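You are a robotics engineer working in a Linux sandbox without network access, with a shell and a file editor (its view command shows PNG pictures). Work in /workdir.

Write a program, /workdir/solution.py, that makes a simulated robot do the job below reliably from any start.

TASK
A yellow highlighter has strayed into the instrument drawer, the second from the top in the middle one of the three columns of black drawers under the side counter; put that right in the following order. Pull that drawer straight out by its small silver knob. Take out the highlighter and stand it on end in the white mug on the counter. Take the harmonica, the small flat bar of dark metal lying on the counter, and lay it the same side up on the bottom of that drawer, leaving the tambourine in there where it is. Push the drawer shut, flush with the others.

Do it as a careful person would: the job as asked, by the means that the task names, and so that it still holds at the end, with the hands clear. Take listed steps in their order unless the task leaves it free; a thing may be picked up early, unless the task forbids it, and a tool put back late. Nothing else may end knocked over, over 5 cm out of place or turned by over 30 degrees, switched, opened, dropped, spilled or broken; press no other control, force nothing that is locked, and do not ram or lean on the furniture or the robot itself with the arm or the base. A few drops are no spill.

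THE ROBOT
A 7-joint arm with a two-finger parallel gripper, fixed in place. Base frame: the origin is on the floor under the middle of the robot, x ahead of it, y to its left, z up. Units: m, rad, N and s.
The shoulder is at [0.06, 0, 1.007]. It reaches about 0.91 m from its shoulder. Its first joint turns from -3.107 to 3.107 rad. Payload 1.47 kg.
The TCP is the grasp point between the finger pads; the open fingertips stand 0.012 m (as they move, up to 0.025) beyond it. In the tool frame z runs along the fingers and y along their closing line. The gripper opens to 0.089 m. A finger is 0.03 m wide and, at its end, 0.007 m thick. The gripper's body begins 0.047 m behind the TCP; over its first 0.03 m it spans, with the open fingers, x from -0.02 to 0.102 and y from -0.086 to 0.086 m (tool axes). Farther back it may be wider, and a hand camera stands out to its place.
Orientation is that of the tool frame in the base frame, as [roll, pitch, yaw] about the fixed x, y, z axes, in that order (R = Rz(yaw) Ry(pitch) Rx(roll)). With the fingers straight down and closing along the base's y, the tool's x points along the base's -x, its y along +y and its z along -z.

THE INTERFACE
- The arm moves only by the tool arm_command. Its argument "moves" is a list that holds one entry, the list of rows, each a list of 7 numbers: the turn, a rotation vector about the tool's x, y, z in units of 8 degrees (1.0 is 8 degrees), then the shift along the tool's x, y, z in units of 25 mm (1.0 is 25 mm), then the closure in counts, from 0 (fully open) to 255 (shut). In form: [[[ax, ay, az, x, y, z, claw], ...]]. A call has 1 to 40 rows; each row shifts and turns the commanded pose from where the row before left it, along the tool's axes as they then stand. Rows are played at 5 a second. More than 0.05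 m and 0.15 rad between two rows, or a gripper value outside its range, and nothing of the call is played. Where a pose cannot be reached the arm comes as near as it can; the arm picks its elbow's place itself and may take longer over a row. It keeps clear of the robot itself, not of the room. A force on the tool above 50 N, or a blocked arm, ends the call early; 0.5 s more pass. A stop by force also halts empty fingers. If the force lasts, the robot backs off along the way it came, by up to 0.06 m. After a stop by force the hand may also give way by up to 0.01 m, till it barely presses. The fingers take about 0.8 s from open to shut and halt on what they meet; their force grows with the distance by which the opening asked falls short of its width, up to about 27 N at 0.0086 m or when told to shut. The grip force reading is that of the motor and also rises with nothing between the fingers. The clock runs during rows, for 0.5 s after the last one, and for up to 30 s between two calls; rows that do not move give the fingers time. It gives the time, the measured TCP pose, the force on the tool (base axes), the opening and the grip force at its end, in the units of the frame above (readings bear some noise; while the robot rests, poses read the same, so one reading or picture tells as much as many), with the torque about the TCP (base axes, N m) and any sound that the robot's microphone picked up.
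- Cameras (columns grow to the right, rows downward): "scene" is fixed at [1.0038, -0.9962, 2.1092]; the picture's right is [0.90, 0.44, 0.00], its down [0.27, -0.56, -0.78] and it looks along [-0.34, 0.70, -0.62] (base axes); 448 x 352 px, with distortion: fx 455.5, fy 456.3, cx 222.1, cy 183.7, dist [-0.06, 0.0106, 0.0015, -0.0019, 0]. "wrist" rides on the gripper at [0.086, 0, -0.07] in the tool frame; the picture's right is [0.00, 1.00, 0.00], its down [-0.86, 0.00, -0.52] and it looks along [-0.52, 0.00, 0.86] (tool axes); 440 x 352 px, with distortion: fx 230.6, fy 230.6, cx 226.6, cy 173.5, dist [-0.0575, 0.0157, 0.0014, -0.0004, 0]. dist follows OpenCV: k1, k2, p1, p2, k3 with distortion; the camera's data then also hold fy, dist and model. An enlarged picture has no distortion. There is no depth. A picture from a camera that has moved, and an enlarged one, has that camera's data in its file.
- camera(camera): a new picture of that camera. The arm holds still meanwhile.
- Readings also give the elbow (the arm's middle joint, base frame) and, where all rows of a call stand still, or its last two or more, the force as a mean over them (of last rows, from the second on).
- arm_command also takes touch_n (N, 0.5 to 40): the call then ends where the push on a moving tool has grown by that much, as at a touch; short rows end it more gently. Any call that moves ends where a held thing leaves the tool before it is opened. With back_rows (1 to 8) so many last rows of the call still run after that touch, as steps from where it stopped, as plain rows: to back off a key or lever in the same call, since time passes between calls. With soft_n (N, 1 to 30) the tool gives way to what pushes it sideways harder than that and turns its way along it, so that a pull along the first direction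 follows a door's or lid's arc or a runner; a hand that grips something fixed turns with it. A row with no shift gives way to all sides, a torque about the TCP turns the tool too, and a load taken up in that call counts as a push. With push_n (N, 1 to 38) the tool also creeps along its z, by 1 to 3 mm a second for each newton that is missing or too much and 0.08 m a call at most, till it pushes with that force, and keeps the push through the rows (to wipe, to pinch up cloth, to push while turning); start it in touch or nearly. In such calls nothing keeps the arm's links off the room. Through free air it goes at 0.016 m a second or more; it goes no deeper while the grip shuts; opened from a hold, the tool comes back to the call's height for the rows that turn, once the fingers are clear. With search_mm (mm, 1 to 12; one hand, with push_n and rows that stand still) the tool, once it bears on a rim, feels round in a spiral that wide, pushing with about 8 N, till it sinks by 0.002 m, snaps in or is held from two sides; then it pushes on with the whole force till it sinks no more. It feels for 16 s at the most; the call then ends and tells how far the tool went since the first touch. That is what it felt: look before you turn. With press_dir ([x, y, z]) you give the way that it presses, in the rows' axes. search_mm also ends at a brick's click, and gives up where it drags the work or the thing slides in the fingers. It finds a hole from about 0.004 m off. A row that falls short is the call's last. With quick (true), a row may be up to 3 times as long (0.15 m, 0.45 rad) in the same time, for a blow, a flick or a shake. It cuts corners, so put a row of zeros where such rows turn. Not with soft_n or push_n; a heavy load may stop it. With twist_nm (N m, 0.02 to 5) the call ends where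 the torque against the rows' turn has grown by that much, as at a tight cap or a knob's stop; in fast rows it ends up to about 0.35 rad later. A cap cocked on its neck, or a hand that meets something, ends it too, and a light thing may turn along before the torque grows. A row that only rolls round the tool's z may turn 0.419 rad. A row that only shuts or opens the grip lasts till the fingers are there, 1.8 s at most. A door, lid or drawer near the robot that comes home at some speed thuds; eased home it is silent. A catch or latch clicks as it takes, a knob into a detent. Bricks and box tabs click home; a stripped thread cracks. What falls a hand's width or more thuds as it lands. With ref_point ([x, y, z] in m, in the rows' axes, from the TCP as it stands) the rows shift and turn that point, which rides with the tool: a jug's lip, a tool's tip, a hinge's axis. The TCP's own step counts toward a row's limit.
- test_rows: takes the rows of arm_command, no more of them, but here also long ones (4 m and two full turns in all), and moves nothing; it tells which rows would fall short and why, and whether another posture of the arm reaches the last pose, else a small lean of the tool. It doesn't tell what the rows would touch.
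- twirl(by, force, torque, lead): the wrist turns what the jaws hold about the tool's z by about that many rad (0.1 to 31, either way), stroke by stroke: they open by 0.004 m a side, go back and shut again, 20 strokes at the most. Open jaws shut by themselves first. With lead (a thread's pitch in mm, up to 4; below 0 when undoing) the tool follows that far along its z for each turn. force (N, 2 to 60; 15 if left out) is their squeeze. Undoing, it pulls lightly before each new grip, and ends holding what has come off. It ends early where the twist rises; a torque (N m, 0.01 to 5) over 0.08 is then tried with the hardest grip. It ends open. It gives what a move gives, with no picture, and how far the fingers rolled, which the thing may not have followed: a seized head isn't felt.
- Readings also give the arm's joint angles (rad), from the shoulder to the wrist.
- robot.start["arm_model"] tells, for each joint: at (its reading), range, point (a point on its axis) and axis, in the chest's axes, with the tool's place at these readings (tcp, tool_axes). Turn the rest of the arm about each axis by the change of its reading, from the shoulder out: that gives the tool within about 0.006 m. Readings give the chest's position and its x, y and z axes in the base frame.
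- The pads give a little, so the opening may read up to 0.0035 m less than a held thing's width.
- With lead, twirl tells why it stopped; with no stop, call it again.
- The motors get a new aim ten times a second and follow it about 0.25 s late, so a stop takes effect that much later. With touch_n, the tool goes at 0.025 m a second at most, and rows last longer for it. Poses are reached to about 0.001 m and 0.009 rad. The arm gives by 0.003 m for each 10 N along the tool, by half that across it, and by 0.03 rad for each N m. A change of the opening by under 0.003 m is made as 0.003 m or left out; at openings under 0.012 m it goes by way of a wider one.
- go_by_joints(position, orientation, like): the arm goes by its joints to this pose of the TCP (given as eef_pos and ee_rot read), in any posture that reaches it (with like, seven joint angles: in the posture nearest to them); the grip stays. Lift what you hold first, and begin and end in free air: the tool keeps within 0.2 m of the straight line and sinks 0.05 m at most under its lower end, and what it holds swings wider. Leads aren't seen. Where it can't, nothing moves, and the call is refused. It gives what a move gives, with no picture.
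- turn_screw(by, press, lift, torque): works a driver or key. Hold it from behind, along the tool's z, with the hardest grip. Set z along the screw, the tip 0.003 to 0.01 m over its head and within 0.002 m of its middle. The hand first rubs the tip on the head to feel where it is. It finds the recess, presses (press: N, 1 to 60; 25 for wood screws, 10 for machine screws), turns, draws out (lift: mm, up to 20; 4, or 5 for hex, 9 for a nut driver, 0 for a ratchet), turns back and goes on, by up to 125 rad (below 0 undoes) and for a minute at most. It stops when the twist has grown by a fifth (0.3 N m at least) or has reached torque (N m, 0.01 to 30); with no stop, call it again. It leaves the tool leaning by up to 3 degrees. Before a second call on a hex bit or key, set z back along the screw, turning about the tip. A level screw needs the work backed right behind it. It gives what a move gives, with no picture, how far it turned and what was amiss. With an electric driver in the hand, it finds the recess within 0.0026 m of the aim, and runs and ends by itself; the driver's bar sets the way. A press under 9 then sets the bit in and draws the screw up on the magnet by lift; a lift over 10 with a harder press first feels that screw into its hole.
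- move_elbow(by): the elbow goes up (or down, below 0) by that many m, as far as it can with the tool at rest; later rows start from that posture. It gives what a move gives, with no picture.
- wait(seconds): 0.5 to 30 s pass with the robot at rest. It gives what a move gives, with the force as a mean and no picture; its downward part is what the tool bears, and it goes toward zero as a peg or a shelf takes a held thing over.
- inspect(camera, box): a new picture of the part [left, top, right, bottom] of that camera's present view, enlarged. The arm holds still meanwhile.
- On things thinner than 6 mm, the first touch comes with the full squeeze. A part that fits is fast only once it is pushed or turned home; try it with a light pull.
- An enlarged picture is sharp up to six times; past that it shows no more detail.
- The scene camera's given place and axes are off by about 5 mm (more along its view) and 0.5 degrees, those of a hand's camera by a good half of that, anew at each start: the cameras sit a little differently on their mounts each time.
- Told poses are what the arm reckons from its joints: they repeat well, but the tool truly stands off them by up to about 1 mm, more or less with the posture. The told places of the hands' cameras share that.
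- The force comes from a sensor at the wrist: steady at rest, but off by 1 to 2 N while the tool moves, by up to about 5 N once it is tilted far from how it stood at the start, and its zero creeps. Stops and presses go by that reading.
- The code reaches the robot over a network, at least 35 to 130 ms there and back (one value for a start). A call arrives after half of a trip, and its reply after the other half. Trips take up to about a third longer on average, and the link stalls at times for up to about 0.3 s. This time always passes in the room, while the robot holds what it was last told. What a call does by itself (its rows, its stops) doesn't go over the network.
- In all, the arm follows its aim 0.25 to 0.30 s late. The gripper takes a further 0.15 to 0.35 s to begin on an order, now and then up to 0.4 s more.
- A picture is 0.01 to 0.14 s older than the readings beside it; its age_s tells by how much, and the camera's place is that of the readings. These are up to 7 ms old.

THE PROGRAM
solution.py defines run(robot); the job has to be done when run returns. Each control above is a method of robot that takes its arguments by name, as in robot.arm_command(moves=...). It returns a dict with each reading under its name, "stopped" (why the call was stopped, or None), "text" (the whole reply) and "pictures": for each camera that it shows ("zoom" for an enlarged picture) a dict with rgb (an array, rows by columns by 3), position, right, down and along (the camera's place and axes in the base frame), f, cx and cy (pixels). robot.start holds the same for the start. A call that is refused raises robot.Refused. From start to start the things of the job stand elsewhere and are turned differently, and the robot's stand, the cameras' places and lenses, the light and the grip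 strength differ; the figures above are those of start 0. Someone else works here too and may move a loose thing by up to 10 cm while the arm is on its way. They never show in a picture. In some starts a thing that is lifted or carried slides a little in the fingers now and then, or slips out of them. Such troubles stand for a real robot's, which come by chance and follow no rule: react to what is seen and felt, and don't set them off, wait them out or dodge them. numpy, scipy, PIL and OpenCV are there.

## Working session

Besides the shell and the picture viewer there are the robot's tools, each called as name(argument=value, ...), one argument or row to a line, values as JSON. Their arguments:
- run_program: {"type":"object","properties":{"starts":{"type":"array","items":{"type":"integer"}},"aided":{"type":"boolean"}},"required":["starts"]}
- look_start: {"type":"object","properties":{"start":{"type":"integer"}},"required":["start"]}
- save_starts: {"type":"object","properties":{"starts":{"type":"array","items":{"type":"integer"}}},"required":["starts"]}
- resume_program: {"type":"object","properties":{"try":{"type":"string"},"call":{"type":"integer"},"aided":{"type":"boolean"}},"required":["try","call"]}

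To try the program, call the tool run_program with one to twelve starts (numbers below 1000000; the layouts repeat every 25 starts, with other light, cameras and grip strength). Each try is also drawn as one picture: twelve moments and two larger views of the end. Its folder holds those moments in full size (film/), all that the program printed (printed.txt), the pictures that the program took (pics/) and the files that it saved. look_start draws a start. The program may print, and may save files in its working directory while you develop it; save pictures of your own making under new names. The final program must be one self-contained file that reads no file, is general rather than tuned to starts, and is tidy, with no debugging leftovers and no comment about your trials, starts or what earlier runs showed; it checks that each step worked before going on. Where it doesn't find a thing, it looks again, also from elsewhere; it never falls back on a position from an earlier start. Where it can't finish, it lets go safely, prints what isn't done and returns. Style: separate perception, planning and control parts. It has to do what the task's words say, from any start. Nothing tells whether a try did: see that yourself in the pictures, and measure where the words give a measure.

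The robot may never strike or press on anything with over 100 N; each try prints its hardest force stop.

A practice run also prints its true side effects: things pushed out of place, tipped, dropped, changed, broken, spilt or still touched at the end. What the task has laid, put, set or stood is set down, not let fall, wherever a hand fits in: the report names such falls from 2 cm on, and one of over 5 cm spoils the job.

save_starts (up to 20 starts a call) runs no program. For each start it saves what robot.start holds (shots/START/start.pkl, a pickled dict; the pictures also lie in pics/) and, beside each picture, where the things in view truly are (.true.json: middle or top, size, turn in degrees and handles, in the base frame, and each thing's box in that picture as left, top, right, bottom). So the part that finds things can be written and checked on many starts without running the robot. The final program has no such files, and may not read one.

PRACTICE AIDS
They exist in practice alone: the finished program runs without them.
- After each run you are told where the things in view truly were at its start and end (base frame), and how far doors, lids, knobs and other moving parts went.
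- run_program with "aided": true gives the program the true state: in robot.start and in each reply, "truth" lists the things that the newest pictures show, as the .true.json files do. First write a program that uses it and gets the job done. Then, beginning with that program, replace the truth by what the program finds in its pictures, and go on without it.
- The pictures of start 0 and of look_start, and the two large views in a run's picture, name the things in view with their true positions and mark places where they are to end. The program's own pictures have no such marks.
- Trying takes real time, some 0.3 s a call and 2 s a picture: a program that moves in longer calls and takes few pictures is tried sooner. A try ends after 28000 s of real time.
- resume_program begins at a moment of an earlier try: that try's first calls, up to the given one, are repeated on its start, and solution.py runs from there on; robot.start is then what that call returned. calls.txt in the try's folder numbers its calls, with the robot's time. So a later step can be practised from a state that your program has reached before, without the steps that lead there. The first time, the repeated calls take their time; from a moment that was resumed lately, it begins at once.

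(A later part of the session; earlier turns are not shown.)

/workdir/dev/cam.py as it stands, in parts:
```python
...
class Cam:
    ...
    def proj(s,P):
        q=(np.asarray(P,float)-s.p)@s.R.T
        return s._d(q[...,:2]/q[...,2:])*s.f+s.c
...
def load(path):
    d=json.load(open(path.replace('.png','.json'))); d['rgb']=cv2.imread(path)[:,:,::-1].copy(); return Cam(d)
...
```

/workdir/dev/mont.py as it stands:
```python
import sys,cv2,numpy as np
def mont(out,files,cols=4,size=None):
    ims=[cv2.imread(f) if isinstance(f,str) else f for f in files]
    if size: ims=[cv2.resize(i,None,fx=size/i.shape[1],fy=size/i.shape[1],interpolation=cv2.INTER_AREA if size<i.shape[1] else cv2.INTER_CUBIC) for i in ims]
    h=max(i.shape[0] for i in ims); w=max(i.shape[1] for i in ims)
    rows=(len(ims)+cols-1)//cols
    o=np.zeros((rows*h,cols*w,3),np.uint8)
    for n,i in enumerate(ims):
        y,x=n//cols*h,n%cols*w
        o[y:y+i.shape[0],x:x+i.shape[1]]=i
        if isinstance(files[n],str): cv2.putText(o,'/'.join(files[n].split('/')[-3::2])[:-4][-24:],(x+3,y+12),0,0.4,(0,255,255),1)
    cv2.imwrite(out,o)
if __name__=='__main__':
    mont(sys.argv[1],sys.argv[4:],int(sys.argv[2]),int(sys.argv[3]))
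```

run_program(
  starts=[1,2,3,4,7,8,11,14],
  aided=true,
)

```text
start 1: the program ran to its end; ended at 38 s after 25 calls; force stops 0; side effects: none; picture: runs/007_start1/film.png
truly, at the start (base frame, m): centre second drawer middle [0.745, 0.292, 0.547], slid to 0.0 (shut 0.0, open 0.26); mug middle [0.551, 0.54, 0.927], turned 157.0 degrees; harmonica middle [0.558, 0.313, 0.89], turned 53.0 degrees; lid middle [0.727, 0.21, 1.137], turned -45.0 degrees
truly, at the end (base frame, m): centre second drawer middle [0.561, 0.108, 0.547], slid to 0.26 (shut 0.0, open 0.26); highlighter middle [0.518, 0.193, 0.512], turned -45.0 degrees; mug middle [0.551, 0.54, 0.927], turned 157.0 degrees; harmonica middle [0.558, 0.313, 0.89], turned 53.0 degrees; centre second drawer top [0.6, 0.147, 0.504], turned -45.0 degrees; tambourine middle [0.665, 0.127, 0.528], turned -45.0 degrees; highlighter cap middle [0.552, 0.228, 0.511], turned -45.0 degrees; centre first drawer middle [0.746, 0.292, 0.725], slid to 0.0 (shut 0.0, open 0.26); water jug middle [0.725, 0.211, 1.01], turned -45.0 degrees; microphone channel fader middle [0.809, 0.054, 0.939], slid to -0.0 (shut 0.0, open 0.056); guitar channel fader middle [0.832, 0.033, 0.939], slid to -0.0 (shut 0.0, open 0.056); keys channel fader middle [0.855, 0.012, 0.939], slid to -0.0 (shut 0.0, open 0.056); pick jar middle [0.872, 0.243, 0.905], turned -45.0 degrees; microphone pan knob middle [0.872, 0.122, 0.951], turned to 135.0 degrees (shut 0.0, open 270.0); lid middle [0.872, 0.243, 0.927], turned -45.0 degrees; computer channel fader middle [0.878, -0.009, 0.939], slid to -0.0 (shut 0.0, open 0.056)
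truly, parts that move: centre second drawer slides from 0 (shut) to 260 (open) mm: 0 at the start, 0 to 260 on the way, 260 at the end; microphone channel fader slides from 0 (shut) to 56 (open) mm: -0 at the start, -0 to -0 on the way, -0 at the end; guitar channel fader slides from 0 (shut) to 56 (open) mm: -0 at the start, -0 to -0 on the way, -0 at the end; keys channel fader slides from 0 (shut) to 56 (open) mm: -0 at the start, -0 to -0 on the way, -0 at the end; computer channel fader slides from 0 (shut) to 56 (open) mm: -0 at the start, -0 to -0 on the way, -0 at the end; microphone pan knob turns from 0 (shut) to 270 (open) degrees: 135 at the start, 135 to 135 on the way, 135 at the end; aux channel fader slides from 0 (shut) to 56 (open) mm: -0 at the start, -0 to -0 on the way, -0 at the end; guitar pan knob turns from 0 (shut) to 270 (open) degrees: 135 at the start, 135 to 135 on the way, 135 at the end

start 2: the program ran to its end; ended at 42 s after 26 calls; force stops 0; side effects: none; picture: runs/007_start2/film.png
truly, at the start (base frame, m): centre second drawer middle [0.675, 0.362, 0.547], slid to 0.0 (shut 0.0, open 0.26); mug middle [0.381, 0.599, 0.927], turned -168.0 degrees; harmonica middle [0.564, 0.491, 0.89], turned 17.0 degrees
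truly, at the end (base frame, m): centre second drawer middle [0.491, 0.178, 0.547], slid to 0.26 (shut 0.0, open 0.26); highlighter middle [0.448, 0.264, 0.512], turned -45.0 degrees; mug middle [0.381, 0.599, 0.927], turned -168.0 degrees; harmonica middle [0.564, 0.491, 0.89], turned 17.0 degrees; centre second drawer top [0.53, 0.217, 0.504], turned -45.0 degrees; tambourine middle [0.594, 0.198, 0.528], turned -45.0 degrees; highlighter cap middle [0.482, 0.299, 0.511], turned -45.0 degrees; centre first drawer middle [0.675, 0.363, 0.725], slid to 0.0 (shut 0.0, open 0.26); water jug middle [0.655, 0.281, 1.01], turned -45.0 degrees; microphone channel fader middle [0.738, 0.124, 0.939], slid to -0.0 (shut 0.0, open 0.056); guitar channel fader middle [0.761, 0.103, 0.939], slid to -0.0 (shut 0.0, open 0.056); keys channel fader middle [0.784, 0.082, 0.939], slid to -0.0 (shut 0.0, open 0.056); pick jar middle [0.801, 0.313, 0.905], turned -45.0 degrees; microphone pan knob middle [0.801, 0.193, 0.951], turned to 135.0 degrees (shut 0.0, open 270.0); lid middle [0.801, 0.313, 0.927], turned -45.0 degrees; computer channel fader middle [0.807, 0.061, 0.939], slid to -0.0 (shut 0.0, open 0.056)
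truly, parts that move: centre second drawer slides from 0 (shut) to 260 (open) mm: 0 at the start, 0 to 260 on the way, 260 at the end; microphone channel fader slides from 0 (shut) to 56 (open) mm: -0 at the start, -0 to -0 on the way, -0 at the end; microphone pan knob turns from 0 (shut) to 270 (open) degrees: 135 at the start, 135 to 135 on the way, 135 at the end; guitar channel fader slides from 0 (shut) to 56 (open) mm: -0 at the start, -0 to -0 on the way, -0 at the end; microphone send knob turns from 0 (shut) to 270 (open) degrees: 135 at the start, 135 to 135 on the way, 135 at the end; guitar pan knob turns from 0 (shut) to 270 (open) degrees: 135 at the start, 135 to 135 on the way, 135 at the end; microphone bass knob turns from 0 (shut) to 270 (open) degrees: 135 at the start, 135 to 135 on the way, 135 at the end; keys channel fader slides from 0 (shut) to 56 (open) mm: -0 at the start, -0 to -0 on the way, -0 at the end

start 3: the program ran to its end; ended at 38 s after 26 calls; force stops 0; side effects: none; picture: runs/007_start3/film.png
truly, at the start (base frame, m): centre second drawer middle [0.71, 0.327, 0.547], slid to 0.0 (shut 0.0, open 0.26); mug middle [0.609, 0.556, 0.927], turned 44.0 degrees; harmonica middle [0.481, 0.565, 0.89], turned 5.0 degrees; lid middle [0.691, 0.245, 1.137], turned -45.0 degrees
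truly, at the end (base frame, m): centre second drawer middle [0.526, 0.143, 0.547], slid to 0.26 (shut 0.0, open 0.26); highlighter middle [0.483, 0.229, 0.512], turned -45.0 degrees; mug middle [0.609, 0.556, 0.927], turned 44.0 degrees; harmonica middle [0.481, 0.565, 0.89], turned 5.0 degrees; centre second drawer top [0.565, 0.182, 0.504], turned -45.0 degrees; tambourine middle [0.63, 0.163, 0.528], turned -45.0 degrees; highlighter cap middle [0.517, 0.264, 0.511], turned -45.0 degrees; centre first drawer middle [0.71, 0.328, 0.725], slid to 0.0 (shut 0.0, open 0.26); water jug middle [0.69, 0.246, 1.01], turned -45.0 degrees; microphone channel fader middle [0.774, 0.089, 0.939], slid to -0.0 (shut 0.0, open 0.056); guitar channel fader middle [0.797, 0.068, 0.939], slid to -0.0 (shut 0.0, open 0.056); keys channel fader middle [0.819, 0.047, 0.939], slid to -0.0 (shut 0.0, open 0.056); pick jar middle [0.836, 0.278, 0.905], turned -45.0 degrees; microphone pan knob middle [0.837, 0.158, 0.951], turned to 135.0 degrees (shut 0.0, open 270.0); lid middle [0.836, 0.278, 0.927], turned -45.0 degrees; computer channel fader middle [0.842, 0.026, 0.939], slid to -0.0 (shut 0.0, open 0.056)
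truly, parts that move: centre second drawer slides from 0 (shut) to 260 (open) mm: 0 at the start, 0 to 260 on the way, 260 at the end; microphone channel fader slides from 0 (shut) to 56 (open) mm: -0 at the start, -0 to -0 on the way, -0 at the end; guitar channel fader slides from 0 (shut) to 56 (open) mm: -0 at the start, -0 to -0 on the way, -0 at the end; keys channel fader slides from 0 (shut) to 56 (open) mm: -0 at the start, -0 to -0 on the way, -0 at the end; computer channel fader slides from 0 (shut) to 56 (open) mm: -0 at the start, -0 to -0 on the way, -0 at the end; microphone pan knob turns from 0 (shut) to 270 (open) degrees: 135 at the start, 135 to 135 on the way, 135 at the end; aux channel fader slides from 0 (shut) to 56 (open) mm: -0 at the start, -0 to -0 on the way, -0 at the end; guitar pan knob turns from 0 (shut) to 270 (open) degrees: 135 at the start, 135 to 135 on the way, 135 at the end

start 4: the program ran to its end; ended at 37 s after 26 calls; force stops 0; side effects: none; picture: runs/007_start4/film.png
truly, at the start (base frame, m): centre second drawer middle [0.675, 0.292, 0.547], slid to 0.0 (shut 0.0, open 0.26); mug middle [0.398, 0.521, 0.927], turned -97.0 degrees; harmonica middle [0.53, 0.395, 0.89], turned -103.0 degrees
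truly, at the end (base frame, m): centre second drawer middle [0.491, 0.108, 0.547], slid to 0.26 (shut 0.0, open 0.26); highlighter middle [0.448, 0.193, 0.512], turned -45.0 degrees; mug middle [0.398, 0.521, 0.927], turned -97.0 degrees; harmonica middle [0.53, 0.395, 0.89], turned -103.0 degrees; centre second drawer top [0.53, 0.146, 0.504], turned -45.0 degrees; tambourine middle [0.594, 0.127, 0.528], turned -45.0 degrees; highlighter cap middle [0.482, 0.228, 0.511], turned -45.0 degrees; centre first drawer middle [0.675, 0.292, 0.725], slid to 0.0 (shut 0.0, open 0.26); water jug middle [0.655, 0.211, 1.01], turned -45.0 degrees; microphone channel fader middle [0.738, 0.053, 0.939], slid to -0.0 (shut 0.0, open 0.056); guitar channel fader middle [0.761, 0.032, 0.939], slid to -0.0 (shut 0.0, open 0.056); keys channel fader middle [0.784, 0.012, 0.939], slid to -0.0 (shut 0.0, open 0.056); pick jar middle [0.801, 0.243, 0.905], turned -45.0 degrees; microphone pan knob middle [0.801, 0.122, 0.951], turned to 135.0 degrees (shut 0.0, open 270.0); lid middle [0.801, 0.243, 0.927], turned -45.0 degrees; computer channel fader middle [0.807, -0.009, 0.939], slid to -0.0 (shut 0.0, open 0.056)
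truly, parts that move: centre second drawer slides from 0 (shut) to 260 (open) mm: 0 at the start, 0 to 260 on the way, 260 at the end; microphone channel fader slides from 0 (shut) to 56 (open) mm: -0 at the start, -0 to -0 on the way, -0 at the end; centre first drawer slides from 0 (shut) to 260 (open) mm: 0 at the start, 0 to 0 on the way, 0 at the end; microphone pan knob turns from 0 (shut) to 270 (open) degrees: 135 at the start, 135 to 135 on the way, 135 at the end; guitar channel fader slides from 0 (shut) to 56 (open) mm: -0 at the start, -0 to -0 on the way, -0 at the end; microphone send knob turns from 0 (shut) to 270 (open) degrees: 135 at the start, 135 to 135 on the way, 135 at the end; keys channel fader slides from 0 (shut) to 56 (open) mm: -0 at the start, -0 to -0 on the way, -0 at the end; guitar pan knob turns from 0 (shut) to 270 (open) degrees: 135 at the start, 135 to 135 on the way, 135 at the end

start 7: the program ran to its end; ended at 36 s after 24 calls; force stops 0; side effects: none; picture: runs/007_start7/film.png
truly, at the start (base frame, m): centre second drawer middle [0.733, -0.221, 0.547], slid to 0.0 (shut 0.0, open 0.26); mug middle [0.839, 0.049, 0.927], turned -24.0 degrees; harmonica middle [0.835, -0.074, 0.89], turned -170.0 degrees; lid middle [0.662, -0.266, 1.137], turned -90.0 degrees; water jug middle [0.662, -0.264, 1.01], turned -90.0 degrees
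truly, at the end (base frame, m): centre second drawer middle [0.473, -0.221, 0.547], slid to 0.26 (shut 0.0, open 0.26); highlighter middle [0.503, -0.13, 0.512], turned -90.0 degrees; mug middle [0.839, 0.049, 0.927], turned -24.0 degrees; harmonica middle [0.835, -0.074, 0.89], turned -170.0 degrees; centre second drawer top [0.528, -0.221, 0.504], turned -90.0 degrees; tambourine middle [0.56, -0.281, 0.528], turned -90.0 degrees; highlighter cap middle [0.552, -0.129, 0.511], turned -90.0 degrees; centre first drawer middle [0.734, -0.221, 0.725], slid to 0.0 (shut 0.0, open 0.26); water jug middle [0.662, -0.264, 1.01], turned -90.0 degrees; pick jar middle [0.788, -0.345, 0.905], turned -90.0 degrees; lid middle [0.788, -0.345, 0.927], turned -90.0 degrees; microphone cable middle [0.723, -0.395, 1.023]; lid middle [0.662, -0.266, 1.137], turned -90.0 degrees
truly, parts that move: centre second drawer slides from 0 (shut) to 260 (open) mm: 0 at the start, 0 to 260 on the way, 260 at the end; microphone channel fader slides from 0 (shut) to 56 (open) mm: -0 at the start, -0 to -0 on the way, -0 at the end; guitar channel fader slides from 0 (shut) to 56 (open) mm: -0 at the start, -0 to -0 on the way, -0 at the end; keys channel fader slides from 0 (shut) to 56 (open) mm: -0 at the start, -0 to -0 on the way, -0 at the end; computer channel fader slides from 0 (shut) to 56 (open) mm: -0 at the start, -0 to -0 on the way, -0 at the end; microphone pan knob turns from 0 (shut) to 270 (open) degrees: 135 at the start, 135 to 135 on the way, 135 at the end; guitar pan knob turns from 0 (shut) to 270 (open) degrees: 135 at the start, 135 to 135 on the way, 135 at the end; aux channel fader slides from 0 (shut) to 56 (open) mm: -0 at the start, -0 to -0 on the way, -0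 at the end

start 8: the program ran to its end; ended at 33 s after 22 calls; force stops 0; side effects: none; picture: runs/007_start8/film.png
truly, at the start (base frame, m): centre second drawer middle [0.639, 0.327, 0.547], slid to 0.0 (shut 0.0, open 0.26); mug middle [0.494, 0.389, 0.927], turned -155.0 degrees; harmonica middle [0.488, 0.584, 0.89], turned -12.0 degrees
truly, at the end (base frame, m): centre second drawer middle [0.455, 0.143, 0.547], slid to 0.26 (shut 0.0, open 0.26); highlighter middle [0.412, 0.229, 0.512], turned -45.0 degrees; mug middle [0.494, 0.389, 0.927], turned -155.0 degrees; harmonica middle [0.488, 0.584, 0.89], turned -12.0 degrees; centre second drawer top [0.494, 0.182, 0.504], turned -45.0 degrees; tambourine middle [0.559, 0.163, 0.528], turned -45.0 degrees; highlighter cap middle [0.446, 0.264, 0.511], turned -45.0 degrees; centre first drawer middle [0.64, 0.328, 0.725], slid to 0.0 (shut 0.0, open 0.26); water jug middle [0.619, 0.246, 1.01], turned -45.0 degrees; microphone channel fader middle [0.703, 0.089, 0.939], slid to -0.0 (shut 0.0, open 0.056); guitar channel fader middle [0.726, 0.068, 0.939], slid to -0.0 (shut 0.0, open 0.056); keys channel fader middle [0.749, 0.047, 0.939], slid to -0.0 (shut 0.0, open 0.056); pick jar middle [0.766, 0.278, 0.905], turned -45.0 degrees; microphone pan knob middle [0.766, 0.158, 0.951], turned to 135.0 degrees (shut 0.0, open 270.0); lid middle [0.766, 0.278, 0.927], turned -45.0 degrees; computer channel fader middle [0.772, 0.026, 0.939], slid to -0.0 (shut 0.0, open 0.056)
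truly, parts that move: centre second drawer slides from 0 (shut) to 260 (open) mm: 0 at the start, 0 to 260 on the way, 260 at the end; microphone channel fader slides from 0 (shut) to 56 (open) mm: -0 at the start, -0 to -0 on the way, -0 at the end; guitar channel fader slides from 0 (shut) to 56 (open) mm: -0 at the start, -0 to -0 on the way, -0 at the end; keys channel fader slides from 0 (shut) to 56 (open) mm: -0 at the start, -0 to -0 on the way, -0 at the end; computer channel fader slides from 0 (shut) to 56 (open) mm: -0 at the start, -0 to -0 on the way, -0 at the end; aux channel fader slides from 0 (shut) to 56 (open) mm: -0 at the start, -0 to -0 on the way, -0 at the end; effects channel fader slides from 0 (shut) to 56 (open) mm: -0 at the start, -0 to -0 on the way, -0 at the end; microphone pan knob turns from 0 (shut) to 270 (open) degrees: 135 at the start, 135 to 135 on the way, 135 at the end

start 11: the program ran to its end; ended at 36 s after 22 calls; force stops 0; side effects: none; picture: runs/007_start11/film.png
truly, at the start (base frame, m): centre second drawer middle [0.683, -0.321, 0.547], slid to 0.0 (shut 0.0, open 0.26); mug middle [0.602, 0.053, 0.927], turned -176.0 degrees; harmonica middle [0.726, 0.066, 0.89], turned 116.0 degrees
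truly, at the end (base frame, m): centre second drawer middle [0.423, -0.321, 0.547], slid to 0.26 (shut 0.0, open 0.26); highlighter middle [0.453, -0.23, 0.512], turned -90.0 degrees; mug middle [0.602, 0.053, 0.927], turned -176.0 degrees; harmonica middle [0.726, 0.066, 0.89], turned 116.0 degrees; centre second drawer top [0.478, -0.321, 0.504], turned -90.0 degrees; tambourine middle [0.51, -0.381, 0.528], turned -90.0 degrees; highlighter cap middle [0.502, -0.229, 0.511], turned -90.0 degrees; centre first drawer middle [0.684, -0.321, 0.725], slid to 0.0 (shut 0.0, open 0.26); water jug middle [0.612, -0.364, 1.01], turned -90.0 degrees; microphone channel fader middle [0.56, -0.534, 0.939], slid to -0.0 (shut 0.0, open 0.056); guitar channel fader middle [0.561, -0.565, 0.939], slid to -0.0 (shut 0.0, open 0.056); keys channel fader middle [0.562, -0.596, 0.939], slid to -0.0 (shut 0.0, open 0.056); pick jar middle [0.738, -0.445, 0.905], turned -90.0 degrees; microphone pan knob middle [0.653, -0.53, 0.951], turned to 135.0 degrees (shut 0.0, open 270.0); lid middle [0.738, -0.445, 0.927], turned -90.0 degrees; computer channel fader middle [0.564, -0.627, 0.939], slid to -0.0 (shut 0.0, open 0.056)
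truly, parts that move: centre second drawer slides from 0 (shut) to 260 (open) mm: 0 at the start, 0 to 260 on the way, 260 at the end; corner first drawer slides from 0 (shut) to 260 (open) mm: 0 at the start, 0 to 0 on the way, 0 at the end; desk lamp button slides from 0 (shut) to 2 (open) mm: -0 at the start, -0 to -0 on the way, -0 at the end; centre first drawer slides from 0 (shut) to 260 (open) mm: 0 at the start, 0 to 0 on the way, 0 at the end; microphone channel fader slides from 0 (shut) to 56 (open) mm: -0 at the start, -0 to -0 on the way, -0 at the end; guitar channel fader slides from 0 (shut) to 56 (open) mm: -0 at the start, -0 to -0 on the way, -0 at the end; keys channel fader slides from 0 (shut) to 56 (open) mm: -0 at the start, -0 to -0 on the way, -0 at the end; microphone pan knob turns from 0 (shut) to 270 (open) degrees: 135 at the start, 135 to 135 on the way, 135 at the end

start 14: the program ran to its end; ended at 35 s after 24 calls; force stops 0; side effects: none; picture: runs/007_start14/film.png
truly, at the start (base frame, m): centre second drawer middle [0.471, 0.533, 0.547], slid to 0.0 (shut 0.0, open 0.26); mug middle [0.095, 0.579, 0.927], turned -179.0 degrees; harmonica middle [0.291, 0.601, 0.89], turned -155.0 degrees; lid middle [0.516, 0.462, 1.137], turned 0.0 degrees
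truly, at the end (base frame, m): centre second drawer middle [0.471, 0.273, 0.547], slid to 0.26 (shut 0.0, open 0.26); highlighter middle [0.38, 0.303, 0.512], turned 0.0 degrees; mug middle [0.095, 0.579, 0.927], turned -179.0 degrees; harmonica middle [0.291, 0.601, 0.89], turned -155.0 degrees; centre second drawer top [0.471, 0.328, 0.504], turned 0.0 degrees; tambourine middle [0.53, 0.36, 0.528], turned 0.0 degrees; highlighter cap middle [0.379, 0.352, 0.511], turned 0.0 degrees; centre first drawer middle [0.471, 0.534, 0.725], slid to 0.0 (shut 0.0, open 0.26); water jug middle [0.514, 0.462, 1.01], turned 0.0 degrees; microphone channel fader middle [0.684, 0.41, 0.939], slid to -0.0 (shut 0.0, open 0.056); guitar channel fader middle [0.715, 0.411, 0.939], slid to -0.0 (shut 0.0, open 0.056); keys channel fader middle [0.746, 0.413, 0.939], slid to -0.0 (shut 0.0, open 0.056); pick jar middle [0.595, 0.588, 0.905], turned 0.0 degrees; lid middle [0.595, 0.588, 0.927], turned 0.0 degrees; computer channel fader middle [0.777, 0.414, 0.939], slid to -0.0 (shut 0.0, open 0.056); microphone cable middle [0.645, 0.523, 1.023]
truly, parts that move: centre second drawer slides from 0 (shut) to 260 (open) mm: 0 at the start, 0 to 260 on the way, 260 at the end; microphone channel fader slides from 0 (shut) to 56 (open) mm: -0 at the start, -0 to -0 on the way, -0 at the end; guitar channel fader slides from 0 (shut) to 56 (open) mm: -0 at the start, -0 to -0 on the way, -0 at the end; keys channel fader slides from 0 (shut) to 56 (open) mm: -0 at the start, -0 to -0 on the way, -0 at the end; computer channel fader slides from 0 (shut) to 56 (open) mm: -0 at the start, -0 to -0 on the way, -0 at the end; aux channel fader slides from 0 (shut) to 56 (open) mm: -0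 at the start, -0 to -0 on the way, -0 at the end; effects channel fader slides from 0 (shut) to 56 (open) mm: -0 at the start, -0 to -0 on the way, -0 at the end; main fader slides from 0 (shut) to 56 (open) mm: -0 at the start, -0 to -0 on the way, -0 at the end
```

```bash
cd /workdir/dev; cat >> cam.py <<'EOF'
def shotcam(s):
    c=Cam(s['pic']); B=s['base']; c.p=B[:3,:3]@c.p+B[:3,3]; c.R=c.R@B[:3,:3].T; return c
EOF
cat > t7.py <<'EOF'
from cam import *
from mont import mont
import glob
ims=[]
for r in ('007_start1','007_start7'):
  S=pickle.load(open(f'/workdir/runs/{r}/shots.pkl','rb'))
  for s in S[2:]:
    c=shotcam(s); im=cv2.resize(c.rgb[:,:,::-1],None,fx=2,fy=2,interpolation=cv2.INTER_CUBIC); im=((im/255.)**.6*255).astype(np.uint8)
    def line(a,b,col):
        uv=(c.proj(np.linspace(a,b,20))*2+.5); cv2.polylines(im,[(uv*16).astype(np.int32)],False,col,1,cv2.LINE_AA,4)
    def rect(xs,ys,z,col):
        P=[(xs[0],ys[0],z),(xs[1],ys[0],z),(xs[1],ys[1],z),(xs[0],ys[1],z)]
        for i in range(4): line(P[i],P[i-1],col)
    rect((-.236,-.219),(-.196,.196),.663,(0,0,255))
    rect((-.208,.024),(-.175,.175),.504,(0,255,0))
    rect((-.208,.024),(-.175,.175),.63,(255,128,0))
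    line((-.26,0,.576),(-.236,0,.576),(0,0,255))
    ims.append(im)
mont('/workdir/pics/m.png',ims,2,760)
EOF
python3 t7.py
```

```text
(no output)
```

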